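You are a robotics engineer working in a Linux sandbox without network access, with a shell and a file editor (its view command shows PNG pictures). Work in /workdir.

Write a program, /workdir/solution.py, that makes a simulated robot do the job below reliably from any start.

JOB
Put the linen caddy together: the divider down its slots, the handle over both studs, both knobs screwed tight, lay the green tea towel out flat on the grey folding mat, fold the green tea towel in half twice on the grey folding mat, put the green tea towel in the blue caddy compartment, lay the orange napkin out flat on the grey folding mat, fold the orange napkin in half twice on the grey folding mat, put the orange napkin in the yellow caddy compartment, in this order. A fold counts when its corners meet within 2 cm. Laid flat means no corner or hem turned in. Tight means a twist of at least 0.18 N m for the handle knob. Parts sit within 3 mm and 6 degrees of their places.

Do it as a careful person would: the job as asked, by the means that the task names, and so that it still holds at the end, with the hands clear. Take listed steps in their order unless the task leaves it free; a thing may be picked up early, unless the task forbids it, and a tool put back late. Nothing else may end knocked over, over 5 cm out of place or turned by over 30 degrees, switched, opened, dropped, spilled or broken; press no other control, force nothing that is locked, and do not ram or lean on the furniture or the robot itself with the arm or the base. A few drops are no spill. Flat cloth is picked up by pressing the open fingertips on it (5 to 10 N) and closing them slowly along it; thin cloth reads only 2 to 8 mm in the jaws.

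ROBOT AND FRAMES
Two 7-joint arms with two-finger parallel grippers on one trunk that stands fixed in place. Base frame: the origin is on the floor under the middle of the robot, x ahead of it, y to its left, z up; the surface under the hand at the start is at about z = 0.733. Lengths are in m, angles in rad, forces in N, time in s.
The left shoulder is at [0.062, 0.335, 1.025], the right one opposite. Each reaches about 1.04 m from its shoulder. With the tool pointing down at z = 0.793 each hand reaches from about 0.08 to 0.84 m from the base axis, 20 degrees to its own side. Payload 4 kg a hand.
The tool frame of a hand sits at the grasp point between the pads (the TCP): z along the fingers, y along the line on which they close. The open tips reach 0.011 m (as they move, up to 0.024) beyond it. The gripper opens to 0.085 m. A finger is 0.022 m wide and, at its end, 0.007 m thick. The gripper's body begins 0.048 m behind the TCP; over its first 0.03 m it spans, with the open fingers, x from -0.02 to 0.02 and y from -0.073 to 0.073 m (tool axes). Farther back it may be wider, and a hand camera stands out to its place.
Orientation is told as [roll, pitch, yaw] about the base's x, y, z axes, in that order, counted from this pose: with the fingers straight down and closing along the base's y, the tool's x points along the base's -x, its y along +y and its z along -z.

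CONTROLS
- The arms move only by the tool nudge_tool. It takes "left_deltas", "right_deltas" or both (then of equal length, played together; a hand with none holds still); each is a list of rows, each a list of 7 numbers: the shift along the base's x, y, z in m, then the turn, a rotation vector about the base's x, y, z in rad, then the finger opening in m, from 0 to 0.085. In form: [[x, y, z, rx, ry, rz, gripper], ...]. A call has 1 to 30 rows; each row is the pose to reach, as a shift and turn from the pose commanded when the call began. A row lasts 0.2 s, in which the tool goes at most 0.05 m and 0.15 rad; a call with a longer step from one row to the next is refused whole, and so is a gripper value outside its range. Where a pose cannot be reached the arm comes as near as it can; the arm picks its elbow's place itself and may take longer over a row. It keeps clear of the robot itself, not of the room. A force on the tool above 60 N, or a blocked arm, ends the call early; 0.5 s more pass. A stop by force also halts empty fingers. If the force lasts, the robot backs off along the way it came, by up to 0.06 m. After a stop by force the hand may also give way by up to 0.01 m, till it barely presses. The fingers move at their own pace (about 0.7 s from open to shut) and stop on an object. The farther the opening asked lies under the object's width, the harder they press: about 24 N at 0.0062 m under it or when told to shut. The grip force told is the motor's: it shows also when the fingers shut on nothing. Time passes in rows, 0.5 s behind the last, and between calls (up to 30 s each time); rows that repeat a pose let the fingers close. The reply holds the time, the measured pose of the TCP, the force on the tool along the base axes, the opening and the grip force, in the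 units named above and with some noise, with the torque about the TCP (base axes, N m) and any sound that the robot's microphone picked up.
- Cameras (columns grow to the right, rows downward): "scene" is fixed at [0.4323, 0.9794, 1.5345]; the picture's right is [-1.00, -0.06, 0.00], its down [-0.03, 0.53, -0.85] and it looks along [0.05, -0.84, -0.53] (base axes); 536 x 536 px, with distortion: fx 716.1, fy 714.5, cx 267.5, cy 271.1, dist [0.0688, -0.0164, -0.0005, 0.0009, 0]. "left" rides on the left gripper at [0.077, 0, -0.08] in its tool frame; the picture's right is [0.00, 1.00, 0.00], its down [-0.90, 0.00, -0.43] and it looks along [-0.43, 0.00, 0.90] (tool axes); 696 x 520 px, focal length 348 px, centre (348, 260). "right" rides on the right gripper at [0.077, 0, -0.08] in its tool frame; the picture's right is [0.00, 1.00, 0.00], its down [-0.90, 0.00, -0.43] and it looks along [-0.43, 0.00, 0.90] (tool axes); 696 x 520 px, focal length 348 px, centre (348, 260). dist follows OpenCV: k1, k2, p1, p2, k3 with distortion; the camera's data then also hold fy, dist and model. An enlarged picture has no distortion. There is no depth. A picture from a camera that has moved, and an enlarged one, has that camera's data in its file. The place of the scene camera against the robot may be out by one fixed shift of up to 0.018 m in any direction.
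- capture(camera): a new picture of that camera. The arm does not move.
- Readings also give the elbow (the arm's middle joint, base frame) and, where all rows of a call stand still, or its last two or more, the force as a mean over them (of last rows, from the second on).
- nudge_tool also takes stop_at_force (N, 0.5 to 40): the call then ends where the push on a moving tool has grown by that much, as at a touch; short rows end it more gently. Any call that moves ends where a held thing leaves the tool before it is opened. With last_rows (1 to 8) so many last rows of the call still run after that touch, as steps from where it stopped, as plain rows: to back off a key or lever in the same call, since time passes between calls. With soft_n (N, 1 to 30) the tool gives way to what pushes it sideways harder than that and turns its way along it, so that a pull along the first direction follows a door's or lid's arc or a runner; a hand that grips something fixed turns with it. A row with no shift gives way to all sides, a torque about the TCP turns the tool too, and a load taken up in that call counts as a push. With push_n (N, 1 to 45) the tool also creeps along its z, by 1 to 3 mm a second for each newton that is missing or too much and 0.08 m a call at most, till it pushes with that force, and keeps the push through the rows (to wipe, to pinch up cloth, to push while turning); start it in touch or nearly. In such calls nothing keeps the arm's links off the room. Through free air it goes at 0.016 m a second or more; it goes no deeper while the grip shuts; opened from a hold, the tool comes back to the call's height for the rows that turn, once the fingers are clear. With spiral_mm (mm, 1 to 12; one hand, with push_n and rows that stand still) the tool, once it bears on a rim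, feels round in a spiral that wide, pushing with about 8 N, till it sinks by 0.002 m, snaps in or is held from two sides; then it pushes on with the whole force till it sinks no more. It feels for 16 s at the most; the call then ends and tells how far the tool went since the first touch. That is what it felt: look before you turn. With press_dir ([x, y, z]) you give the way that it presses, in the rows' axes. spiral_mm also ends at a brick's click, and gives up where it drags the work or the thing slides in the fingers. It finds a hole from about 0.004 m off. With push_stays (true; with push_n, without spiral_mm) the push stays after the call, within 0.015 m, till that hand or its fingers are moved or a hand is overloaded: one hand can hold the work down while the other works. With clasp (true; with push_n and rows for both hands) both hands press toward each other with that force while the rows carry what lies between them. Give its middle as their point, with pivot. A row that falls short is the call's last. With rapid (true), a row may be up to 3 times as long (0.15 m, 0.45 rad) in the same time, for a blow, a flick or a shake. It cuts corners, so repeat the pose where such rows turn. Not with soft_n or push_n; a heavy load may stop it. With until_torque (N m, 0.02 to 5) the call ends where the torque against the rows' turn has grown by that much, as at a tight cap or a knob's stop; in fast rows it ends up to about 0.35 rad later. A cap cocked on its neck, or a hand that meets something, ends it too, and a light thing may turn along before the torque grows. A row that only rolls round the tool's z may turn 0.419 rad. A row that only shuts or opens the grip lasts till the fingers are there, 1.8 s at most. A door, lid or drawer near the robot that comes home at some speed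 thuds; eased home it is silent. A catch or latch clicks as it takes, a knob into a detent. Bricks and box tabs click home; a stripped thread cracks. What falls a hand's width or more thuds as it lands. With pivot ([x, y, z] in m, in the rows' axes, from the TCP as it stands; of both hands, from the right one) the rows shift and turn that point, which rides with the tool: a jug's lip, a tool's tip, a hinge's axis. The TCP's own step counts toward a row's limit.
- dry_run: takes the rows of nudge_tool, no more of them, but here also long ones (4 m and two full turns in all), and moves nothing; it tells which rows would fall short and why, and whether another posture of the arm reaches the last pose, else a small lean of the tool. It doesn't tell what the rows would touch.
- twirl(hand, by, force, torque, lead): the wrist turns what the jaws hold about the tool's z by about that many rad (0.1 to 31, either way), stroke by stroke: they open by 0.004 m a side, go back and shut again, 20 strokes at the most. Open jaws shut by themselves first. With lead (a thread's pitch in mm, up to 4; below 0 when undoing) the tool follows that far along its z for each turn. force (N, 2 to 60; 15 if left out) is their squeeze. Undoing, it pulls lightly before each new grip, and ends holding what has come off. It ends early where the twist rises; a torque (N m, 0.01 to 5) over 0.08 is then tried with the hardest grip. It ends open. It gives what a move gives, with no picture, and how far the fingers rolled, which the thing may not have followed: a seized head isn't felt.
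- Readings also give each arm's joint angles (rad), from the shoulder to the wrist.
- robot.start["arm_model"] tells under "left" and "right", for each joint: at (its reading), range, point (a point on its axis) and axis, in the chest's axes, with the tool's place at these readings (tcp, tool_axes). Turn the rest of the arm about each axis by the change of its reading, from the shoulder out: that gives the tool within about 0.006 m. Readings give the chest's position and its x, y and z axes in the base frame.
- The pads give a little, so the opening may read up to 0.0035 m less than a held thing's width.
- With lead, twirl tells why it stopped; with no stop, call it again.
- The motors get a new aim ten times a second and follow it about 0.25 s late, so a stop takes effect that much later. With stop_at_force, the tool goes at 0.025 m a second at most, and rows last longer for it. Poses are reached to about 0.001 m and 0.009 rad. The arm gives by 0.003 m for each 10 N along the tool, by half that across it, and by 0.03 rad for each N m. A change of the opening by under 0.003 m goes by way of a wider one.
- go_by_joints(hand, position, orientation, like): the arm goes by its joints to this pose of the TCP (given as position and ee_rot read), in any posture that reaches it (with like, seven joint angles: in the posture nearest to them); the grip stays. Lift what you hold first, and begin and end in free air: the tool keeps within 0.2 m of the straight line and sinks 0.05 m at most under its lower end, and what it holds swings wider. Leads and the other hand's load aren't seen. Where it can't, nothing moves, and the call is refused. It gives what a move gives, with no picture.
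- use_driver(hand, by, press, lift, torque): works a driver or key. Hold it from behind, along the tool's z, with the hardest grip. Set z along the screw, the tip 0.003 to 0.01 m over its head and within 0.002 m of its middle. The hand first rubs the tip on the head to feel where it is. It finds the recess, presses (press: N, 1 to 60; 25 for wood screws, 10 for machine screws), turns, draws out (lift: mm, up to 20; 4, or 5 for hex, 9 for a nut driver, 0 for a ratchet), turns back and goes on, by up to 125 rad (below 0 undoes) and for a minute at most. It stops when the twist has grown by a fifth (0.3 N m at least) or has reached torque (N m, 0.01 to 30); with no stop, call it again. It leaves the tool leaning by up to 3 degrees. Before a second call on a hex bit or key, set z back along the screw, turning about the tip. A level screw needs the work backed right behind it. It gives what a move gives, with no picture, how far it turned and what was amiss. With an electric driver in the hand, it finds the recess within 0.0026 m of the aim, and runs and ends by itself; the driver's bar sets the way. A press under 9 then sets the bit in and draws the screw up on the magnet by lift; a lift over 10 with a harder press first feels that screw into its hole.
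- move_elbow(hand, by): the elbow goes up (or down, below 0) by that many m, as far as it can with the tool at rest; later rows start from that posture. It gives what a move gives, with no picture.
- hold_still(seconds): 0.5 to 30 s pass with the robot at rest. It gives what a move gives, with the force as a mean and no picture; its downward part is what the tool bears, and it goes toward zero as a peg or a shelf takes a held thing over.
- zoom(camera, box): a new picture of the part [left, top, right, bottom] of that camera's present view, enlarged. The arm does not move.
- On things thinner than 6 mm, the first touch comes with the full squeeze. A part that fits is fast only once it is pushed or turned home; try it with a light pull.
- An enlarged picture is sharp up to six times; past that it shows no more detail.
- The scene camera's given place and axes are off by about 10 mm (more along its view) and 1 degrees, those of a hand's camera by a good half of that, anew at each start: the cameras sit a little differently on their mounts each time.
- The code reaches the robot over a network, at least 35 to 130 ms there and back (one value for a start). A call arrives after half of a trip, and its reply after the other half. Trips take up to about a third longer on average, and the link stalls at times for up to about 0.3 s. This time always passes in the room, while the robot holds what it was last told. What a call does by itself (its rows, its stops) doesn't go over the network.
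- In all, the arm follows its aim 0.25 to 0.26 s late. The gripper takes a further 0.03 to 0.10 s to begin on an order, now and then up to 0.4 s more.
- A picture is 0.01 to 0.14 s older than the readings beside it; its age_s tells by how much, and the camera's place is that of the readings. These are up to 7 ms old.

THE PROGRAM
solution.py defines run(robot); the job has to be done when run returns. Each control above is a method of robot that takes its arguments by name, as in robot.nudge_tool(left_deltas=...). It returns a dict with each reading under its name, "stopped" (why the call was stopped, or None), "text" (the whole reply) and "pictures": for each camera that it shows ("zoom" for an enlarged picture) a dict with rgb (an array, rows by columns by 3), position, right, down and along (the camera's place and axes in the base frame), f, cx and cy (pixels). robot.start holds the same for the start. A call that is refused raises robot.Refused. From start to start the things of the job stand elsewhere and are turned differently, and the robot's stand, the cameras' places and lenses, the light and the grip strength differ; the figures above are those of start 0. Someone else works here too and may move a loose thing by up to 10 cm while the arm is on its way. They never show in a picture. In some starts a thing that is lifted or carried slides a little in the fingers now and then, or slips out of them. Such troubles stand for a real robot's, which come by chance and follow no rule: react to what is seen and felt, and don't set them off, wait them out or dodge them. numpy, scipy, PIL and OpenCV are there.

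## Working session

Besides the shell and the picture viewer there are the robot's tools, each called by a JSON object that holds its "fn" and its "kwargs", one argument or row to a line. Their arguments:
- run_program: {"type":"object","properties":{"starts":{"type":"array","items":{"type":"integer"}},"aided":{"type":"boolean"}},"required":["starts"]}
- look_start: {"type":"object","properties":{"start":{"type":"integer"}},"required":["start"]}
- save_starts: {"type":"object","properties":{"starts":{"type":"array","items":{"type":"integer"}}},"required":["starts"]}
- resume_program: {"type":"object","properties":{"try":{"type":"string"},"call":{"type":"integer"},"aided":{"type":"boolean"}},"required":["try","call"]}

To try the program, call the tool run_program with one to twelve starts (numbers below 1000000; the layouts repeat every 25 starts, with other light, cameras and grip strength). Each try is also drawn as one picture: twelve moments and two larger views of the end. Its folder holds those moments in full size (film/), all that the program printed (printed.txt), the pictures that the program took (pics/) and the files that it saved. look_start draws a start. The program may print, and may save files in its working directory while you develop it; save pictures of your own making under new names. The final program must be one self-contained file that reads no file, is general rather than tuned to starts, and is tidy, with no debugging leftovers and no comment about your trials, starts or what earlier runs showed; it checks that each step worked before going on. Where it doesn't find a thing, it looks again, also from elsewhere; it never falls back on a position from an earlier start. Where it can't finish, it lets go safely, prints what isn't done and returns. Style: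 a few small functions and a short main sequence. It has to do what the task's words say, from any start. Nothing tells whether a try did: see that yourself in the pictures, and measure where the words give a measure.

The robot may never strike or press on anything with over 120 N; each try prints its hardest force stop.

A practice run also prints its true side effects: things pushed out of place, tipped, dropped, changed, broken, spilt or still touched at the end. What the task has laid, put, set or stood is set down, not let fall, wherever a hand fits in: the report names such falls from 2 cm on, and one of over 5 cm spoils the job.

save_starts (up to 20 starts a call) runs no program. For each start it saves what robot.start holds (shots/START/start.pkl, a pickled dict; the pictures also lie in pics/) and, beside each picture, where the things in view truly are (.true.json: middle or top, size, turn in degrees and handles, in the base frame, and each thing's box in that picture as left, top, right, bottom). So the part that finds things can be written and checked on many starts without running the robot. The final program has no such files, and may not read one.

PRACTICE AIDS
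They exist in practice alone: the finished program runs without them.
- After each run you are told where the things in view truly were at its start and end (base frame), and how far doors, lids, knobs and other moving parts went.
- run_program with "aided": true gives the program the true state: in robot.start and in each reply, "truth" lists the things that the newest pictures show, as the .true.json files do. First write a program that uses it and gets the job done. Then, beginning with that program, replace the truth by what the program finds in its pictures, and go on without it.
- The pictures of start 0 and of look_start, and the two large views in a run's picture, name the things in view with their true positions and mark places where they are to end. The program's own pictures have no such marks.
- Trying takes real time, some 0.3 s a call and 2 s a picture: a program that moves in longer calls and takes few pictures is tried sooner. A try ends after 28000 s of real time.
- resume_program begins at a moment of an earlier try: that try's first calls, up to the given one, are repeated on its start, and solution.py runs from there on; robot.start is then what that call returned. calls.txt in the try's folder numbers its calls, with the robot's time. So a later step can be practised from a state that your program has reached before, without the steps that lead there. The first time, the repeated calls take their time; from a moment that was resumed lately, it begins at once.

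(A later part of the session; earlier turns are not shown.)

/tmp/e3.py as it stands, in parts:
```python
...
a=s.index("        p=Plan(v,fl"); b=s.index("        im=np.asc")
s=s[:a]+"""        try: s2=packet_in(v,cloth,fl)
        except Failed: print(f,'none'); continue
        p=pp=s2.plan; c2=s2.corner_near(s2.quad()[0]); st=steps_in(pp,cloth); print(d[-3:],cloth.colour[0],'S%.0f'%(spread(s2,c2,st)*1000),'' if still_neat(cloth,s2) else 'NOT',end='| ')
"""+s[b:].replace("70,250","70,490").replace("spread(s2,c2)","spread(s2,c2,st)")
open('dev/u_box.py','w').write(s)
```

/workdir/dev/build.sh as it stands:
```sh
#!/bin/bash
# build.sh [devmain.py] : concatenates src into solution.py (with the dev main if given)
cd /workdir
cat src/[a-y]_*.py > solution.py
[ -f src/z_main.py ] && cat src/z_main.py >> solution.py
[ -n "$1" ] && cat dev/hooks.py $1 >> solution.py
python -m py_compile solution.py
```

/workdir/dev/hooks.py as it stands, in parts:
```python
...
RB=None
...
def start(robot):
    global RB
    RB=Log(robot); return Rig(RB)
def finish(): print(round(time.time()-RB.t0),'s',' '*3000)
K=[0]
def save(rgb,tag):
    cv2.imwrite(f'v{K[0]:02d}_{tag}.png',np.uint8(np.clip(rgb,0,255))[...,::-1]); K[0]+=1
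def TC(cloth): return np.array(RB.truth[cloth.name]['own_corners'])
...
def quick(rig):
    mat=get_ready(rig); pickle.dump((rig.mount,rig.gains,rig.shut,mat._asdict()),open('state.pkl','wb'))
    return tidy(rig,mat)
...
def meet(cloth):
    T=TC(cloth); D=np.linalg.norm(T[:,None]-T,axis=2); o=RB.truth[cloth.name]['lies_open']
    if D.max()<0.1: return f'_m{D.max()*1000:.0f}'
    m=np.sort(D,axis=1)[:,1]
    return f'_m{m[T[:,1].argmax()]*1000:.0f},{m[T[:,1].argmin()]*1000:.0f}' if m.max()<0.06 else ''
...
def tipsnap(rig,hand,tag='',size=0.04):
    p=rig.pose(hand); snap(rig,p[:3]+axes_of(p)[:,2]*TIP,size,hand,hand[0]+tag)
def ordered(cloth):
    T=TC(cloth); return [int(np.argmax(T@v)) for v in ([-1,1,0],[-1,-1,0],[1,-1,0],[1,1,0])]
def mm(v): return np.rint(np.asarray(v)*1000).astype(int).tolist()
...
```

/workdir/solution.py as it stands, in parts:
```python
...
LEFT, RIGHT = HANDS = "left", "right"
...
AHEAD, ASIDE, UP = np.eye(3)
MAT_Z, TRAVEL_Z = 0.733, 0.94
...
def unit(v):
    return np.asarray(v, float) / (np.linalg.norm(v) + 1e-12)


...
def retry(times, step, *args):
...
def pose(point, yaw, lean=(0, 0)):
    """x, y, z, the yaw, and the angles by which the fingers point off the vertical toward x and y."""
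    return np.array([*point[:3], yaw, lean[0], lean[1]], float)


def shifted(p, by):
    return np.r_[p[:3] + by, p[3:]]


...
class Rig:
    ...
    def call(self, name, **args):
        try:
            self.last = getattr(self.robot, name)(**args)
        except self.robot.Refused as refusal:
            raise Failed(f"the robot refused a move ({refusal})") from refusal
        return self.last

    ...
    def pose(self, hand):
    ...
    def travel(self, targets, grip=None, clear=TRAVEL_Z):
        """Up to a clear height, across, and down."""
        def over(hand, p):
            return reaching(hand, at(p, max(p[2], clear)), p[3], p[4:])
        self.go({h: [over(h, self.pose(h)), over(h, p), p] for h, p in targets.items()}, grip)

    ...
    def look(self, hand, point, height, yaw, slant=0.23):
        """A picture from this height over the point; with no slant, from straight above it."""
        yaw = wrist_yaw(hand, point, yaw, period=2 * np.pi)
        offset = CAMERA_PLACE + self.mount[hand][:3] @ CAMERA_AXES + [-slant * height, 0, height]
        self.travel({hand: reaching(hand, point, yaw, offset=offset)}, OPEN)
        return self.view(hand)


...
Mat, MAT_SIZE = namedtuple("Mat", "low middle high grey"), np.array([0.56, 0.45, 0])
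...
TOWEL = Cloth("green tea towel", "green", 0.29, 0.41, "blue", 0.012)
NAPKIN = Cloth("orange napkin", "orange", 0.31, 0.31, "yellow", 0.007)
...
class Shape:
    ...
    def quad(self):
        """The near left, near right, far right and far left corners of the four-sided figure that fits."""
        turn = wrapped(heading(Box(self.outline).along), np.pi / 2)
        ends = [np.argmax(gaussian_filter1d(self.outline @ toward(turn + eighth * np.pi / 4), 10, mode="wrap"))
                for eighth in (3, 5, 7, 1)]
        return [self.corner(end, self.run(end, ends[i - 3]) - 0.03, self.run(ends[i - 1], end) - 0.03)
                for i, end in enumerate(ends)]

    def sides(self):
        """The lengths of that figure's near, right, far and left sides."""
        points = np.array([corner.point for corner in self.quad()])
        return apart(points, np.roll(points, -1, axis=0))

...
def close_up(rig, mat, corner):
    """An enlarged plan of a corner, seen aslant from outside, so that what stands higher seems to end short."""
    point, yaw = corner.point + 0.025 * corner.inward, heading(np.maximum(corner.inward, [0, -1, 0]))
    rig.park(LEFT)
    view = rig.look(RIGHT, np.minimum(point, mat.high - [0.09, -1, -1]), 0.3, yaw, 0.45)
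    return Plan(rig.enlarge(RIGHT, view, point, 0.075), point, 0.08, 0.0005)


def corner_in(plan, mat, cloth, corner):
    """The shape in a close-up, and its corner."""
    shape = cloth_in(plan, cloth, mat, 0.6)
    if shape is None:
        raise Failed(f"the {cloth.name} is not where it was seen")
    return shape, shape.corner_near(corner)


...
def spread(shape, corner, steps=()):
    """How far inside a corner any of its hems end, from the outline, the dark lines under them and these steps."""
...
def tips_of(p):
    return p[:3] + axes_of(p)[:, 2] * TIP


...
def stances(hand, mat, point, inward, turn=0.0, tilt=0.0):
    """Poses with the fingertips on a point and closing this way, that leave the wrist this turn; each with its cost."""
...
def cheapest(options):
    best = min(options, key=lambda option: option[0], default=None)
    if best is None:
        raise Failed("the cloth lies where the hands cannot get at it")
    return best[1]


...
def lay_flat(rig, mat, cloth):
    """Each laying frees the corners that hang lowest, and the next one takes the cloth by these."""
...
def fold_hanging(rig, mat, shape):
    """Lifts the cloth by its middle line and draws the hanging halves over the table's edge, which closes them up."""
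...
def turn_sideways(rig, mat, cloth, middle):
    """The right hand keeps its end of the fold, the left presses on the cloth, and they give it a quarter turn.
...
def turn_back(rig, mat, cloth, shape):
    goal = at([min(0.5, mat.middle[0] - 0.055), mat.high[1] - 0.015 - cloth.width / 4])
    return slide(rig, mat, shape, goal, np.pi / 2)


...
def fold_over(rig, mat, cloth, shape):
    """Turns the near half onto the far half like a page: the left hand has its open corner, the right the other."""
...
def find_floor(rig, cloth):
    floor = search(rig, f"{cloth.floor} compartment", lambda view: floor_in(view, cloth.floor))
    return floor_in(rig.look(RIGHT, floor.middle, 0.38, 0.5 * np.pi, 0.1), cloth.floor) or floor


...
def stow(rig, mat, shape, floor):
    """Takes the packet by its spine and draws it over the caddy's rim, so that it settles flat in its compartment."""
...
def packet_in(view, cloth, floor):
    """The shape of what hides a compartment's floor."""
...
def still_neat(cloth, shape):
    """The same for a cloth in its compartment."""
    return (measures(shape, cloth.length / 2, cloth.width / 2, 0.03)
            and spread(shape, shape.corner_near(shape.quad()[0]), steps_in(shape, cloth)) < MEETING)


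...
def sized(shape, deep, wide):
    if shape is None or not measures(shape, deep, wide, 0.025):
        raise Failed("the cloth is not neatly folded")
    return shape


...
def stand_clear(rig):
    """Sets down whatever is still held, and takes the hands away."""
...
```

```bash
cd /workdir; cat > dev/m_feel.py <<'E'
import json, random, builtins
LIMIT=1900
class Stop(Exception): pass
def print(*a,**k):
    if 'file' not in k and not (len(a)>2 and str(a[-1]).isspace()):
        if str(a[0]).startswith('Trying again'): a=(f'<{RB.n} {a[0][14:75]}>',); k=dict(end=' ')
        with open('out.txt','a') as f: builtins.print(*a,**k,file=f)
    else: builtins.print(*a,**k)
def rec(**k):
    with open('rec.jsonl','a') as f: f.write(json.dumps(dict(k,n=RB.n,pic=K[0]-1,t=RB.t))+'\n')
_fc=find_cloth; LAYING=[False]
def find_cloth(*a):
    if LAYING[0] and time.time()-RB.t0>LIMIT: raise Stop
    return _fc(*a)
def probe(rig,mat,point,inward):
    st=cheapest((cost+0.01*abs(p[3]-np.pi/2),p) for cost,p in stances(RIGHT,mat,point,inward))
    rig.travel({RIGHT:shifted(st,0.02*UP)},0.001,0.78); out=[]
    for n,rows in ((2,14),(5,6)):
        r=rig.call('nudge_tool',right_deltas=[[0.0]*6+[0.001]]*rows,push_n=n)
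        out+=[round((tips_of(rig.pose(RIGHT))[2]-MAT_Z)*1000,2),r['right_contact_force'][2]]
    return out+mm((tips_of(rig.pose(RIGHT))-point)[:2])
def trial(rig,mat,cloth):
    LAYING[0]=True; print('\n'+cloth.colour,end=' '); shape=lay_flat(rig,mat,cloth); LAYING[0]=False; order=np.array(ordered(cloth))[[0,3,2,1]]
    shape=sized(turn_sideways(rig,mat,cloth,fold_hanging(rig,mat,shape)),cloth.width,cloth.length/2)
    more=random.choice([0,0,0.008,0.014,0.02])
    shape=find_cloth(rig,mat,cloth,fold_over(rig,mat,cloth._replace(spring=cloth.spring+more),shape))
    shape=find_cloth(rig,mat,cloth,turn_back(rig,mat,cloth,shape))
    c0=shape.quad()[0]; pl=close_up(rig,mat,c0); s,c=corner_in(pl,mat,cloth,c0); save(pl.rgb,'F'+meet(cloth))
    T0=TC(cloth)[order]; P={}
    for d in (50,24,19,14,9,4,-15):
        P[d]=probe(rig,mat,c.point+(d-7)/1000*c.inward,c.inward)
        if d==14: tipsnap(rig,RIGHT,'p',0.04)
    pl=close_up(rig,mat,c0); s2,c2=corner_in(pl,mat,cloth,c0); save(pl.rgb,'G'+meet(cloth))
    rec(what='P',cloth=cloth.colour,more=more,T0=mm(T0),T1=mm(TC(cloth)[order]),point=(c.point*1000).tolist(),inward=c.inward.tolist(),short=mm(c.short),S=mm(spread(s,c)),S2=mm(spread(s2,c2)),P=P,sides=mm(shape.sides()))
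    floor=find_floor(rig,cloth); stow(rig,mat,shape,floor)
    shape=packet_in(rig.look(RIGHT,floor.middle,0.33,0.5*np.pi,0.25),cloth,floor); save(shape.plan.rgb,'IN'+meet(cloth))
    rec(what='IN',cloth=cloth.colour,T=mm(TC(cloth)[order]),ok=bool(still_neat(cloth,shape)))
    return floor,shape


def run(robot):
    rig=start(robot)
    try:
        mat=quick(rig); PK={}
        for cloth in (TOWEL,NAPKIN,NAPKIN,NAPKIN):
            if cloth in PK:
                if time.time()-RB.t0>LIMIT-300: break
                retry(3,take_out,rig,mat,cloth,*PK[cloth])
            PK[cloth]=retry(4,trial,rig,mat,cloth)
        stand_clear(rig)
    except Stop: print('TIME')
    except Exception: print(traceback.format_exc(chain=False)[-700:])
    finish()
E
dev/build.sh dev/m_feel.py; cd /tmp && python3 - <<'E'
import sys; sys.path.insert(0,'/workdir')
import solution as S, numpy as np, json
for cx,cy in((.5,-.185),(.5,-.285),(.65,-.185),(.55,-.235)):
    mid=np.array([cx,cy,.733]); mat=S.Mat(mid-S.MAT_SIZE/2,mid,mid+S.MAT_SIZE/2,0)
    for L in(.41,.31):
        pt=np.array([min(.5,cx-.055)-L/4,cy+.225-.015,.736]); inw=S.unit([1,-1,0])
        print(S.cheapest((cost+0.01*abs(p[3]-np.pi/2),p) for cost,p in S.stances('right',mat,pt,inw)))
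print(json.dumps({50:[round(np.float64(1.234),2)]}))
E
```

```text
[0.3425 0.025  0.756  3.927  0.     0.    ]
[0.3675 0.025  0.756  3.927  0.     0.    ]
[ 0.3425 -0.075   0.756   3.927   0.      0.    ]
[ 0.3675 -0.075   0.756   3.927   0.      0.    ]
[0.3975 0.025  0.756  3.927  0.     0.    ]
[0.4225 0.025  0.756  3.927  0.     0.    ]
[ 0.3925 -0.025   0.756   3.927   0.      0.    ]
[ 0.4175 -0.025   0.756   3.927   0.      0.    ]
{"50": [1.23]}
```

{"fn": "run_program", "kwargs": {
  "starts": [300,301,302,303,304,305,307,308,309,315,318,322],
  "aided": true
}}

```text
start 300: the program ran to its end; ended at 1447 s after 672 calls; force stops 0; side effects: none; picture: runs/130_start300/film.png
truly, at the start (base frame, m): caddy divider middle [0.62, -0.285, 0.761], turned -97.0 degrees; caddy handle middle [0.44, -0.12, 0.741], turned 177.0 degrees; handle knob middle [0.746, -0.272, 0.744], turned -176.0 degrees; handle knob middle [0.509, -0.248, 0.744], turned 71.0 degrees; green tea towel middle [0.402, 0.168, 0.746], its own corners [[0.376, 0.258, 0.731], [0.34, 0.185, 0.733], [0.513, 0.074, 0.731], [0.547, 0.149, 0.732]], 29% lying open; grey folding mat top [0.55, -0.185, 0.733], turned -90.0 degrees; blue caddy compartment top [0.429, -0.545, 0.736], turned -90.0 degrees; orange napkin middle [0.663, 0.147, 0.747], its own corners [[0.707, 0.174, 0.731], [0.751, 0.106, 0.731], [0.601, 0.043, 0.731], [0.611, 0.263, 0.731]], 33% lying open; yellow caddy compartment top [0.672, -0.545, 0.736], turned -90.0 degrees; linen caddy middle [0.54, -0.545, 0.805], turned -90.0 degrees; fountain tower middle [0.49, 0.378, 0.797], turned -90.0 degrees
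truly, at the end (base frame, m): caddy divider middle [0.559, -0.545, 0.764], turned -90.0 degrees; caddy handle middle [0.56, -0.545, 0.858], turned 90.0 degrees; handle knob middle [0.56, -0.662, 0.883], turned -167.0 degrees; handle knob middle [0.56, -0.428, 0.883], turned 72.0 degrees; green tea towel middle [0.412, -0.547, 0.74], its own corners [[0.312, -0.488, 0.737], [0.316, -0.466, 0.746], [0.316, -0.459, 0.741], [0.314, -0.489, 0.739]], 27% lying open; grey folding mat top [0.55, -0.185, 0.733], turned -90.0 degrees; blue caddy compartment top [0.428, -0.545, 0.736], turned -90.0 degrees; orange napkin middle [0.689, -0.564, 0.74], its own corners [[0.609, -0.497, 0.739], [0.605, -0.505, 0.738], [0.604, -0.505, 0.737], [0.607, -0.499, 0.743]], 25% lying open; yellow caddy compartment top [0.671, -0.545, 0.736], turned -90.0 degrees; linen caddy middle [0.54, -0.545, 0.805], turned -90.0 degrees; fountain tower middle [0.49, 0.378, 0.797], turned -90.0 degrees; fountain crown middle [0.35, 0.498, 0.742], turned -90.0 degrees; small tier middle [0.375, 0.393, 0.743], turned -90.0 degrees; fountain auger middle [0.585, 0.398, 0.819], turned -90.0 degrees; medium tier middle [0.475, 0.483, 0.743], turned -90.0 degrees; tier spacer middle [0.34, 0.593, 0.738], turned -90.0 degrees

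start 301: the program ran to its end; ended at 1731 s after 810 calls; force stops 0; side effects: none; picture: runs/130_start301/film.png
truly, at the start (base frame, m): caddy divider middle [0.493, -0.099, 0.761], turned -91.0 degrees; caddy handle middle [0.757, -0.306, 0.741], turned -20.0 degrees; handle knob middle [0.567, -0.368, 0.744], turned -116.0 degrees; handle knob middle [0.688, -0.186, 0.744], turned 131.0 degrees; green tea towel middle [0.49, 0.17, 0.748], its own corners [[0.483, 0.249, 0.731], [0.437, 0.199, 0.742], [0.561, 0.04, 0.734], [0.613, 0.138, 0.731]], 28% lying open; grey folding mat top [0.65, -0.185, 0.733], turned -90.0 degrees; blue caddy compartment top [0.529, -0.545, 0.736], turned -90.0 degrees; orange napkin middle [0.811, 0.152, 0.746], its own corners [[0.842, 0.184, 0.731], [0.9, 0.121, 0.731], [0.824, 0.076, 0.731], [0.718, 0.269, 0.731]], 35% lying open; yellow caddy compartment top [0.772, -0.545, 0.736], turned -90.0 degrees; fountain tower middle [0.59, 0.378, 0.797], turned -90.0 degrees; small tier middle [0.475, 0.393, 0.743], turned -90.0 degrees; fountain auger middle [0.685, 0.398, 0.819], turned -90.0 degrees; peg stand middle [0.685, 0.398, 0.741], turned -90.0 degrees; medium tier middle [0.575, 0.483, 0.743], turned -90.0 degrees; fountain crown middle [0.45, 0.498, 0.742], turned -90.0 degrees; linen caddy middle [0.64, -0.545, 0.805], turned -90.0 degrees
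truly, at the end (base frame, m): caddy divider middle [0.66, -0.546, 0.764], turned -90.0 degrees; caddy handle middle [0.659, -0.545, 0.858], turned -90.0 degrees; handle knob middle [0.66, -0.662, 0.883], turned -116.0 degrees; handle knob middle [0.66, -0.428, 0.883], turned 132.0 degrees; green tea towel middle [0.519, -0.566, 0.74], its own corners [[0.417, -0.499, 0.741], [0.419, -0.502, 0.745], [0.416, -0.501, 0.748], [0.414, -0.504, 0.737]], 26% lying open; grey folding mat top [0.65, -0.185, 0.733], turned -90.0 degrees; blue caddy compartment top [0.528, -0.545, 0.736], turned -90.0 degrees; orange napkin middle [0.618, -0.12, 0.743], its own corners [[0.657, -0.031, 0.743], [0.534, 0.056, 0.739], [0.528, -0.093, 0.734], [0.713, -0.302, 0.758]], 40% lying open; yellow caddy compartment top [0.771, -0.545, 0.736], turned -90.0 degrees; linen caddy middle [0.64, -0.545, 0.805], turned -90.0 degrees; fountain crown middle [0.45, 0.498, 0.742], turned -90.0 degrees; small tier middle [0.475, 0.393, 0.743], turned -90.0 degrees; fountain tower middle [0.59, 0.378, 0.797], turned -90.0 degrees; tier spacer middle [0.44, 0.593, 0.738], turned -90.0 degrees; medium tier middle [0.575, 0.483, 0.743], turned -90.0 degrees; tier spacer middle [0.44, 0.673, 0.738], turned -90.0 degrees

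start 302: the program ran to its end; ended at 1852 s after 896 calls; force stops 0; side effects: none; picture: runs/130_start302/film.png
truly, at the start (base frame, m): caddy divider middle [0.679, -0.308, 0.761], turned 57.0 degrees; caddy handle middle [0.465, -0.231, 0.741], turned -172.0 degrees; handle knob middle [0.453, -0.333, 0.744], turned 157.0 degrees; handle knob middle [0.592, -0.119, 0.744], turned 13.0 degrees; green tea towel middle [0.382, 0.197, 0.746], its own corners [[0.362, 0.276, 0.731], [0.37, 0.191, 0.731], [0.481, 0.104, 0.731], [0.528, 0.169, 0.732]], 28% lying open; grey folding mat top [0.55, -0.185, 0.733], turned -90.0 degrees; blue caddy compartment top [0.429, -0.545, 0.736], turned -90.0 degrees; orange napkin middle [0.668, 0.143, 0.747], its own corners [[0.712, 0.17, 0.73], [0.757, 0.099, 0.731], [0.667, 0.044, 0.731], [0.588, 0.252, 0.731]], 27% lying open; yellow caddy compartment top [0.672, -0.545, 0.736], turned -90.0 degrees; fountain tower middle [0.49, 0.378, 0.797], turned -90.0 degrees; fountain auger middle [0.585, 0.398, 0.819], turned -90.0 degrees; linen caddy middle [0.54, -0.545, 0.805], turned -90.0 degrees; peg stand middle [0.585, 0.398, 0.741], turned -90.0 degrees
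truly, at the end (base frame, m): caddy divider middle [0.563, -0.544, 0.764], turned 91.0 degrees; caddy handle middle [0.563, -0.544, 0.858], turned -89.0 degrees; handle knob middle [0.565, -0.661, 0.883], turned 161.0 degrees; handle knob middle [0.56, -0.427, 0.883], turned 16.0 degrees; green tea towel middle [0.418, -0.561, 0.74], its own corners [[0.316, -0.489, 0.744], [0.318, -0.498, 0.74], [0.317, -0.5, 0.738], [0.314, -0.491, 0.745]], 25% lying open; grey folding mat top [0.55, -0.185, 0.733], turned -90.0 degrees; blue caddy compartment top [0.431, -0.546, 0.736], turned -89.0 degrees; orange napkin middle [0.551, -0.198, 0.735], its own corners [[0.397, -0.037, 0.735], [0.701, -0.054, 0.734], [0.68, -0.325, 0.739], [0.402, -0.342, 0.741]], 97% lying open; yellow caddy compartment top [0.674, -0.542, 0.736], turned -89.0 degrees; fountain tower middle [0.49, 0.378, 0.797], turned -90.0 degrees

start 303: the program ran to its end; ended at 1745 s after 811 calls; force stops 0; side effects: none; picture: runs/130_start303/film.png
truly, at the start (base frame, m): caddy divider middle [0.616, -0.199, 0.761], turned 92.0 degrees; caddy handle middle [0.417, -0.148, 0.741], turned -90.0 degrees; handle knob middle [0.462, -0.345, 0.744], turned -47.0 degrees; handle knob middle [0.624, -0.361, 0.744], turned -37.0 degrees; green tea towel middle [0.408, 0.165, 0.746], its own corners [[0.402, 0.256, 0.731], [0.363, 0.202, 0.735], [0.502, 0.066, 0.731], [0.533, 0.121, 0.732]], 28% lying open; grey folding mat top [0.55, -0.185, 0.733], turned -90.0 degrees; blue caddy compartment top [0.429, -0.545, 0.736], turned -90.0 degrees; orange napkin middle [0.716, 0.169, 0.75], its own corners [[0.747, 0.2, 0.73], [0.798, 0.142, 0.758], [0.791, 0.128, 0.751],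 [0.62, 0.226, 0.731]], 23% lying open; yellow caddy compartment top [0.672, -0.545, 0.736], turned -90.0 degrees; linen caddy middle [0.54, -0.545, 0.805], turned -90.0 degrees; fountain tower middle [0.49, 0.378, 0.797], turned -90.0 degrees
truly, at the end (base frame, m): caddy divider middle [0.565, -0.543, 0.764], turned 90.0 degrees; caddy handle middle [0.565, -0.544, 0.858], turned -90.0 degrees; handle knob middle [0.565, -0.66, 0.883], turned -46.0 degrees; handle knob middle [0.564, -0.426, 0.883], turned -37.0 degrees; green tea towel middle [0.422, -0.556, 0.74], its own corners [[0.322, -0.492, 0.737], [0.321, -0.491, 0.747], [0.319, -0.487, 0.743], [0.322, -0.49, 0.739]], 25% lying open; grey folding mat top [0.55, -0.185, 0.733], turned -90.0 degrees; blue caddy compartment top [0.433, -0.543, 0.736], turned -90.0 degrees; orange napkin middle [0.695, -0.563, 0.74], its own corners [[0.625, -0.493, 0.739], [0.619, -0.493, 0.738], [0.621, -0.496, 0.737], [0.632, -0.478, 0.739]], 25% lying open; yellow caddy compartment top [0.676, -0.543, 0.736], turned -90.0 degrees; linen caddy middle [0.544, -0.543, 0.805], turned -90.0 degrees; fountain tower middle [0.49, 0.378, 0.797], turned -90.0 degrees; fountain auger middle [0.585, 0.398, 0.819], turned -90.0 degrees

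start 304: the program ran to its end; ended at 1821 s after 872 calls; force stops 0; side effects: none; picture: runs/130_start304/film.png
truly, at the start (base frame, m): caddy divider middle [0.607, -0.256, 0.761], turned 86.0 degrees; caddy handle middle [0.525, -0.2, 0.741], turned -83.0 degrees; handle knob middle [0.325, -0.332, 0.744], turned -94.0 degrees; handle knob middle [0.415, -0.331, 0.744], turned 4.0 degrees; green tea towel middle [0.407, 0.102, 0.747], its own corners [[0.407, 0.204, 0.731], [0.355, 0.132, 0.732], [0.487, -0.01, 0.734], [0.545, 0.071, 0.732]], 29% lying open; grey folding mat top [0.55, -0.185, 0.733], turned -90.0 degrees; blue caddy compartment top [0.428, -0.545, 0.736], turned -90.0 degrees; orange napkin middle [0.68, 0.177, 0.747], its own corners [[0.723, 0.195, 0.731], [0.762, 0.116, 0.742], [0.735, 0.135, 0.746], [0.6, 0.294, 0.731]], 30% lying open; yellow caddy compartment top [0.671, -0.545, 0.736], turned -90.0 degrees; linen caddy middle [0.54, -0.545, 0.805], turned -90.0 degrees; fountain tower middle [0.49, 0.378, 0.797], turned -90.0 degrees; small tier middle [0.375, 0.393, 0.743], turned -90.0 degrees
truly, at the end (base frame, m): caddy divider middle [0.56, -0.545, 0.764], turned 90.0 degrees; caddy handle middle [0.561, -0.546, 0.858], turned -90.0 degrees; handle knob middle [0.56, -0.662, 0.883], turned -94.0 degrees; handle knob middle [0.56, -0.428, 0.883], turned 4.0 degrees; green tea towel middle [0.411, -0.557, 0.74], its own corners [[0.314, -0.469, 0.739], [0.312, -0.499, 0.74], [0.312, -0.499, 0.737], [0.311, -0.48, 0.738]], 27% lying open; grey folding mat top [0.55, -0.185, 0.733], turned -90.0 degrees; blue caddy compartment top [0.429, -0.544, 0.736], turned -90.0 degrees; orange napkin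 middle [0.682, -0.566, 0.739], its own corners [[0.607, -0.501, 0.738], [0.603, -0.499, 0.737], [0.603, -0.497, 0.739], [0.61, -0.496, 0.738]], 26% lying open; yellow caddy compartment top [0.672, -0.545, 0.736], turned -90.0 degrees; linen caddy middle [0.54, -0.545, 0.805], turned -90.0 degrees; fountain tower middle [0.49, 0.378, 0.797], turned -90.0 degrees; fountain crown middle [0.35, 0.498, 0.742], turned -90.0 degrees; small tier middle [0.375, 0.393, 0.743], turned -90.0 degrees; medium tier middle [0.475, 0.483, 0.743], turned -90.0 degrees; fountain auger middle [0.585, 0.397, 0.819], turned -90.0 degrees; tier spacer middle [0.34, 0.592, 0.738], turned -90.0 degrees

start 305: the program ran to its end; ended at 1977 s after 960 calls; force stops 0; side effects: none; picture: runs/130_start305/film.png
truly, at the start (base frame, m): caddy divider middle [0.449, -0.08, 0.761], turned 27.0 degrees; caddy handle middle [0.47, -0.252, 0.741], turned 169.0 degrees; handle knob middle [0.662, -0.28, 0.744], turned 158.0 degrees; handle knob middle [0.444, -0.18, 0.744], turned 81.0 degrees; green tea towel middle [0.416, 0.168, 0.745], its own corners [[0.386, 0.25, 0.731], [0.356, 0.183, 0.732], [0.512, 0.089, 0.731], [0.562, 0.181, 0.732]], 31% lying open; grey folding mat top [0.55, -0.185, 0.733], turned -90.0 degrees; blue caddy compartment top [0.428, -0.545, 0.736], turned -90.0 degrees; orange napkin middle [0.651, 0.184, 0.747], its own corners [[0.693, 0.212, 0.731], [0.739, 0.15, 0.741], [0.661, 0.104, 0.731], [0.58, 0.3, 0.731]], 27% lying open; yellow caddy compartment top [0.671, -0.545, 0.736], turned -90.0 degrees; linen caddy middle [0.54, -0.545, 0.805], turned -90.0 degrees; fountain tower middle [0.49, 0.378, 0.797], turned -90.0 degrees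; fountain auger middle [0.585, 0.397, 0.819], turned -90.0 degrees; small tier middle [0.375, 0.393, 0.743], turned -90.0 degrees
truly, at the end (base frame, m): caddy divider middle [0.561, -0.546, 0.764], turned 90.0 degrees; caddy handle middle [0.56, -0.544, 0.858], turned 90.0 degrees; handle knob middle [0.561, -0.662, 0.883], turned 160.0 degrees; handle knob middle [0.534, -0.456, 0.747], turned 59.0 degrees; green tea towel middle [0.419, -0.561, 0.74], its own corners [[0.314, -0.499, 0.746], [0.316, -0.506, 0.737], [0.313, -0.5, 0.738], [0.317, -0.498, 0.745]], 26% lying open; grey folding mat top [0.55, -0.185, 0.733], turned -90.0 degrees; blue caddy compartment top [0.429, -0.545, 0.736], turned -90.0 degrees; orange napkin middle [0.651, 0.184, 0.747], its own corners [[0.693, 0.212, 0.731], [0.739, 0.15, 0.741], [0.661, 0.104, 0.731], [0.58, 0.3, 0.731]], 27% lying open; yellow caddy compartment top [0.672, -0.545, 0.736], turned -90.0 degrees; linen caddy middle [0.541, -0.545, 0.805], turned -90.0 degrees; fountain tower middle [0.49, 0.378, 0.797], turned -90.0 degrees; medium tier middle [0.475, 0.483, 0.743], turned -90.0 degrees; fountain auger middle [0.585, 0.397, 0.819], turned -90.0 degrees; fountain base middle [0.49, 0.633, 0.772], turned -90.0 degrees; auger cap middle [0.58, 0.498, 0.742], turned -90.0 degrees; peg stand middle [0.585, 0.397, 0.741], turned -90.0 degrees

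start 307: the program ran to its end; ended at 1635 s after 766 calls; force stops 0; side effects: none; picture: runs/130_start307/film.png
truly, at the start (base frame, m): caddy divider middle [0.564, -0.271, 0.761], turned -97.0 degrees; caddy handle middle [0.43, -0.231, 0.741], turned -78.0 degrees; handle knob middle [0.334, -0.358, 0.744], turned -124.0 degrees; handle knob middle [0.668, -0.239, 0.744], turned 10.0 degrees; green tea towel middle [0.318, 0.119, 0.748], its own corners [[0.287, 0.209, 0.731], [0.264, 0.139, 0.733], [0.431, 0.074, 0.731], [0.446, 0.096, 0.734]], 25% lying open; grey folding mat top [0.5, -0.185, 0.733], turned -90.0 degrees; blue caddy compartment top [0.379, -0.545, 0.736], turned -90.0 degrees; orange napkin middle [0.617, 0.185, 0.747], its own corners [[0.651, 0.217, 0.73], [0.685, 0.138, 0.741], [0.636, 0.083, 0.736], [0.532, 0.274, 0.73]], 26% lying open; yellow caddy compartment top [0.622, -0.545, 0.736], turned -90.0 degrees; linen caddy middle [0.49, -0.545, 0.805], turned -90.0 degrees; fountain tower middle [0.44, 0.378, 0.797], turned -90.0 degrees; fountain auger middle [0.535, 0.398, 0.819], turned -90.0 degrees
truly, at the end (base frame, m): caddy divider middle [0.51, -0.545, 0.764], turned -90.0 degrees; caddy handle middle [0.509, -0.545, 0.858], turned -90.0 degrees; handle knob middle [0.51, -0.662, 0.883], turned -125.0 degrees; handle knob middle [0.51, -0.428, 0.883], turned 11.0 degrees; green tea towel middle [0.368, -0.558, 0.74], its own corners [[0.268, -0.494, 0.738], [0.262, -0.495, 0.744], [0.26, -0.497, 0.745], [0.268, -0.499, 0.737]], 26% lying open; grey folding mat top [0.5, -0.185, 0.733], turned -90.0 degrees; blue caddy compartment top [0.378, -0.545, 0.736], turned -90.0 degrees; orange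 napkin middle [0.566, -0.199, 0.737], its own corners [[0.384, -0.154, 0.734], [0.639, 0.01, 0.734], [0.542, -0.247, 0.737], [0.504, -0.314, 0.741]], 68% lying open; yellow caddy compartment top [0.621, -0.545, 0.736], turned -90.0 degrees; linen caddy middle [0.49, -0.545, 0.805], turned -90.0 degrees; fountain auger middle [0.535, 0.398, 0.819], turned -90.0 degrees; fountain tower middle [0.44, 0.378, 0.797], turned -90.0 degrees

start 308: the program ran to its end; ended at 1605 s after 740 calls; force stops 2, the hardest at 78 N; side effects: none; picture: runs/130_start308/film.png
truly, at the start (base frame, m): caddy divider middle [0.44, -0.265, 0.761], turned 26.0 degrees; caddy handle middle [0.571, -0.127, 0.741], turned -91.0 degrees; handle knob middle [0.56, -0.363, 0.744], turned -166.0 degrees; handle knob middle [0.359, -0.114, 0.744], turned -97.0 degrees; green tea towel middle [0.392, 0.169, 0.745], its own corners [[0.376, 0.257, 0.731], [0.335, 0.198, 0.734], [0.488, 0.072, 0.731], [0.515, 0.177, 0.731]], 29% lying open; grey folding mat top [0.55, -0.185, 0.733], turned -90.0 degrees; blue caddy compartment top [0.429, -0.545, 0.736], turned -90.0 degrees; orange napkin middle [0.666, 0.177, 0.747], its own corners [[0.698, 0.214, 0.731], [0.749, 0.143, 0.737], [0.736, 0.149, 0.742], [0.559, 0.26, 0.733]], 27% lying open; yellow caddy compartment top [0.672, -0.545, 0.736], turned -90.0 degrees; linen caddy middle [0.54, -0.545, 0.805], turned -90.0 degrees; fountain tower middle [0.49, 0.378, 0.797], turned -90.0 degrees; fountain auger middle [0.585, 0.398, 0.819], turned -90.0 degrees; small tier middle [0.375, 0.393, 0.743], turned -90.0 degrees; peg stand middle [0.585, 0.398, 0.741], turned -90.0 degrees
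truly, at the end (base frame, m): caddy divider middle [0.56, -0.548, 0.764], turned 90.0 degrees; caddy handle middle [0.56, -0.548, 0.858], turned -90.0 degrees; handle knob middle [0.135, -0.727, 0.741], turned -160.0 degrees; handle knob middle [0.56, -0.43, 0.883], turned -98.0 degrees; green tea towel middle [0.417, -0.565, 0.74], its own corners [[0.316, -0.494, 0.745], [0.315, -0.498, 0.739], [0.319, -0.497, 0.739], [0.312, -0.509, 0.741]], 26% lying open; grey folding mat top [0.55, -0.185, 0.733], turned -90.0 degrees; blue caddy compartment top [0.429, -0.547, 0.736], turned -90.0 degrees; orange napkin middle [0.681, -0.556, 0.739], its own corners [[0.601, -0.483, 0.737], [0.605, -0.483, 0.738], [0.608, -0.486, 0.74], [0.599, -0.488, 0.737]], 26% lying open; yellow caddy compartment top [0.672, -0.548, 0.736], turned -90.0 degrees; linen caddy middle [0.54, -0.547, 0.805], turned -90.0 degrees; fountain tower middle [0.49, 0.378, 0.797], turned -90.0 degrees; fountain crown middle [0.35, 0.498, 0.742], turned -90.0 degrees; small tier middle [0.375, 0.393, 0.743], turned -90.0 degrees; fountain auger middle [0.585, 0.398, 0.819], turned -90.0 degrees; medium tier middle [0.475, 0.483, 0.743], turned -90.0 degrees; tier spacer middle [0.34, 0.593, 0.738], turned -90.0 degrees

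start 309: the program ran to its end; ended at 1653 s after 766 calls; force stops 0; side effects: none; picture: runs/130_start309/film.png
truly, at the start (base frame, m): caddy divider middle [0.718, -0.275, 0.761], turned 72.0 degrees; caddy handle middle [0.589, -0.363, 0.741], turned -67.0 degrees; handle knob middle [0.374, -0.433, 0.744], turned -52.0 degrees; handle knob middle [0.489, -0.448, 0.744], turned -150.0 degrees; green tea towel middle [0.375, 0.083, 0.747], its own corners [[0.39, 0.169, 0.731], [0.328, 0.125, 0.741], [0.415, -0.046, 0.731], [0.496, 0.021, 0.731]], 27% lying open; grey folding mat top [0.55, -0.285, 0.733], turned -90.0 degrees; blue caddy compartment top [0.429, -0.645, 0.736], turned -90.0 degrees; orange napkin middle [0.705, 0.073, 0.749], its own corners [[0.728, 0.104, 0.731], [0.787, 0.076, 0.76], [0.766, 0.039, 0.745], [0.589, 0.104, 0.731]], 27% lying open; yellow caddy compartment top [0.672, -0.645, 0.736], turned -90.0 degrees; linen caddy middle [0.54, -0.645, 0.805], turned -90.0 degrees; fountain tower middle [0.49, 0.278, 0.797], turned -90.0 degrees; small tier middle [0.375, 0.293, 0.743], turned -90.0 degrees; fountain auger middle [0.585, 0.298, 0.819], turned -90.0 degrees
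truly, at the end (base frame, m): caddy divider middle [0.561, -0.644, 0.764], turned 90.0 degrees; caddy handle middle [0.561, -0.644, 0.858], turned -90.0 degrees; handle knob middle [0.56, -0.527, 0.883], turned -150.0 degrees; green tea towel middle [0.566, -0.235, 0.742], its own corners [[0.517, -0.196, 0.734], [0.633, -0.014, 0.734], [0.406, -0.31, 0.737], [0.587, -0.415, 0.742]], 47% lying open; grey folding mat top [0.55, -0.285, 0.733], turned -90.0 degrees; blue caddy compartment top [0.429, -0.644, 0.736], turned -90.0 degrees; orange napkin middle [0.704, 0.074, 0.748], its own corners [[0.727, 0.104, 0.731], [0.788, 0.075, 0.755], [0.768, 0.037, 0.747], [0.589, 0.105, 0.731]], 27% lying open; yellow caddy compartment top [0.672, -0.644, 0.736], turned -90.0 degrees; linen caddy middle [0.54, -0.644, 0.805], turned -90.0 degrees

start 315: the program ran to its end; ended at 1898 s after 981 calls; force stops 0; side effects: none; picture: runs/130_start315/film.png
truly, at the start (base frame, m): caddy divider middle [0.619, -0.182, 0.761], turned -44.0 degrees; caddy handle middle [0.37, -0.377, 0.741], turned -4.0 degrees; handle knob middle [0.474, -0.316, 0.744], turned -44.0 degrees; handle knob middle [0.348, -0.285, 0.744], turned -94.0 degrees; green tea towel middle [0.368, 0.146, 0.747], its own corners [[0.34, 0.234, 0.731], [0.311, 0.163, 0.734], [0.455, 0.081, 0.731], [0.469, 0.148, 0.731]], 27% lying open; grey folding mat top [0.5, -0.235, 0.733], turned -90.0 degrees; blue caddy compartment top [0.378, -0.595, 0.736], turned -90.0 degrees; orange napkin middle [0.636, 0.104, 0.747], its own corners [[0.688, 0.111, 0.731], [0.719, 0.053, 0.733], [0.629, 0.016, 0.731], [0.563, 0.201, 0.731]], 29% lying open; yellow caddy compartment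 top [0.621, -0.595, 0.736], turned -90.0 degrees; linen caddy middle [0.49, -0.595, 0.805], turned -90.0 degrees
truly, at the end (base frame, m): caddy divider middle [0.51, -0.595, 0.764], turned -90.0 degrees; caddy handle middle [0.51, -0.595, 0.858], turned 90.0 degrees; handle knob middle [0.51, -0.712, 0.883], turned -45.0 degrees; handle knob middle [0.51, -0.478, 0.883], turned -94.0 degrees; green tea towel middle [0.365, -0.596, 0.74], its own corners [[0.277, -0.507, 0.742], [0.268, -0.536, 0.738], [0.267, -0.537, 0.737], [0.279, -0.515, 0.76]], 27% lying open; grey folding mat top [0.5, -0.235, 0.733], turned -90.0 degrees; blue caddy compartment top [0.378, -0.595, 0.736], turned -90.0 degrees; orange napkin middle [0.502, -0.183, 0.74], its own corners [[0.612, -0.354, 0.745], [0.518, -0.137, 0.745], [0.373, -0.008, 0.736], [0.513, -0.198, 0.734]], 52% lying open; yellow caddy compartment top [0.621, -0.595, 0.736], turned -90.0 degrees; linen caddy middle [0.49, -0.595, 0.805], turned -90.0 degrees; fountain auger middle [0.535, 0.347, 0.819], turned -90.0 degrees; peg stand middle [0.535, 0.347, 0.741], turned -90.0 degrees

start 318: the program ran to its end; ended at 1899 s after 898 calls; force stops 0; side effects: none; picture: runs/130_start318/film.png
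truly, at the start (base frame, m): caddy divider middle [0.667, -0.311, 0.761], turned 86.0 degrees; caddy handle middle [0.563, -0.223, 0.741], turned -112.0 degrees; handle knob middle [0.515, -0.396, 0.744], turned 141.0 degrees; handle knob middle [0.457, -0.306, 0.744], turned 106.0 degrees; green tea towel middle [0.394, 0.093, 0.746], its own corners [[0.374, 0.182, 0.731], [0.339, 0.116, 0.732], [0.481, 0.004, 0.731], [0.53, 0.047, 0.731]], 29% lying open; grey folding mat top [0.55, -0.235, 0.733], turned -90.0 degrees; blue caddy compartment top [0.429, -0.595, 0.736], turned -90.0 degrees; orange napkin middle [0.637, 0.137, 0.749], its own corners [[0.676, 0.165, 0.73], [0.726, 0.102, 0.731], [0.64, 0.073, 0.731], [0.556, 0.252, 0.731]], 31% lying open; yellow caddy compartment top [0.672, -0.595, 0.736], turned -90.0 degrees; fountain tower middle [0.49, 0.328, 0.797], turned -90.0 degrees; fountain auger middle [0.585, 0.348, 0.819], turned -90.0 degrees; linen caddy middle [0.54, -0.595, 0.805], turned -90.0 degrees
truly, at the end (base frame, m): caddy divider middle [0.242, -0.64, 0.737], turned 80.0 degrees; caddy handle middle [0.56, -0.591, 0.858], turned -91.0 degrees; handle knob middle [0.558, -0.708, 0.883], turned 135.0 degrees; handle knob middle [0.563, -0.474, 0.883], turned 105.0 degrees; green tea towel middle [0.414, -0.603, 0.74], its own corners [[0.307, -0.557, 0.738], [0.31, -0.528, 0.741], [0.31, -0.526, 0.743], [0.312, -0.562, 0.737]], 27% lying open; grey folding mat top [0.55, -0.235, 0.733], turned -90.0 degrees; blue caddy compartment top [0.429, -0.589, 0.736], turned -91.0 degrees; orange napkin middle [0.687, -0.591, 0.74], its own corners [[0.61, -0.515, 0.737], [0.613, -0.516, 0.738], [0.613, -0.52, 0.739], [0.629, -0.516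, 0.737]], 25% lying open; yellow caddy compartment top [0.672, -0.594, 0.736], turned -91.0 degrees; linen caddy middle [0.54, -0.591, 0.805], turned -91.0 degrees; fountain tower middle [0.49, 0.328, 0.797], turned -90.0 degrees; medium tier middle [0.475, 0.433, 0.743], turned -90.0 degrees; fountain base middle [0.49, 0.583, 0.772], turned -90.0 degrees; fountain auger middle [0.585, 0.348, 0.819], turned -90.0 degrees; auger cap middle [0.58, 0.448, 0.742], turned -90.0 degrees

start 322: the program ran to its end; ended at 1762 s after 816 calls; force stops 0; side effects: none; picture: runs/130_start322/film.png
truly, at the start (base frame, m): caddy divider middle [0.539, -0.191, 0.761], turned 31.0 degrees; caddy handle middle [0.452, -0.327, 0.741], turned 162.0 degrees; handle knob middle [0.396, -0.172, 0.744], turned 145.0 degrees; handle knob middle [0.504, -0.031, 0.744], turned 61.0 degrees; green tea towel middle [0.417, 0.125, 0.746], its own corners [[0.396, 0.211, 0.731], [0.358, 0.143, 0.733], [0.507, 0.035, 0.734], [0.529, 0.118, 0.732]], 28% lying open; grey folding mat top [0.55, -0.185, 0.733], turned -90.0 degrees; blue caddy compartment top [0.429, -0.545, 0.736], turned -90.0 degrees; orange napkin middle [0.675, 0.166, 0.747], its own corners [[0.712, 0.183, 0.731], [0.766, 0.112, 0.75], [0.638, 0.123, 0.732], [0.638, 0.308, 0.731]], 36% lying open; yellow caddy compartment top [0.672, -0.545, 0.736], turned -90.0 degrees; linen caddy middle [0.54, -0.545, 0.805], turned -90.0 degrees; fountain tower middle [0.49, 0.378, 0.797], turned -90.0 degrees; fountain auger middle [0.585, 0.398, 0.819], turned -90.0 degrees; small tier middle [0.375, 0.393, 0.743], turned -90.0 degrees
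truly, at the end (base frame, m): caddy divider middle [0.558, -0.55, 0.764], turned 89.0 degrees; caddy handle middle [0.559, -0.55, 0.858], turned 89.0 degrees; handle knob middle [0.557, -0.667, 0.883], turned 144.0 degrees; handle knob middle [0.56, -0.433, 0.883], turned 63.0 degrees; green tea towel middle [0.419, -0.563, 0.74], its own corners [[0.316, -0.495, 0.742], [0.323, -0.497, 0.737], [0.317, -0.492, 0.738], [0.32, -0.494, 0.74]], 25% lying open; grey folding mat top [0.55, -0.185, 0.733], turned -90.0 degrees; blue caddy compartment top [0.427, -0.548, 0.736], turned -91.0 degrees; orange napkin middle [0.677, -0.559, 0.739], its own corners [[0.596, -0.49, 0.737], [0.598, -0.491, 0.741], [0.6, -0.493, 0.744], [0.595, -0.493, 0.737]], 26% lying open; yellow caddy compartment top [0.67, -0.551, 0.736], turned -91.0 degrees; linen caddy middle [0.538, -0.549, 0.805], turned -91.0 degrees
```

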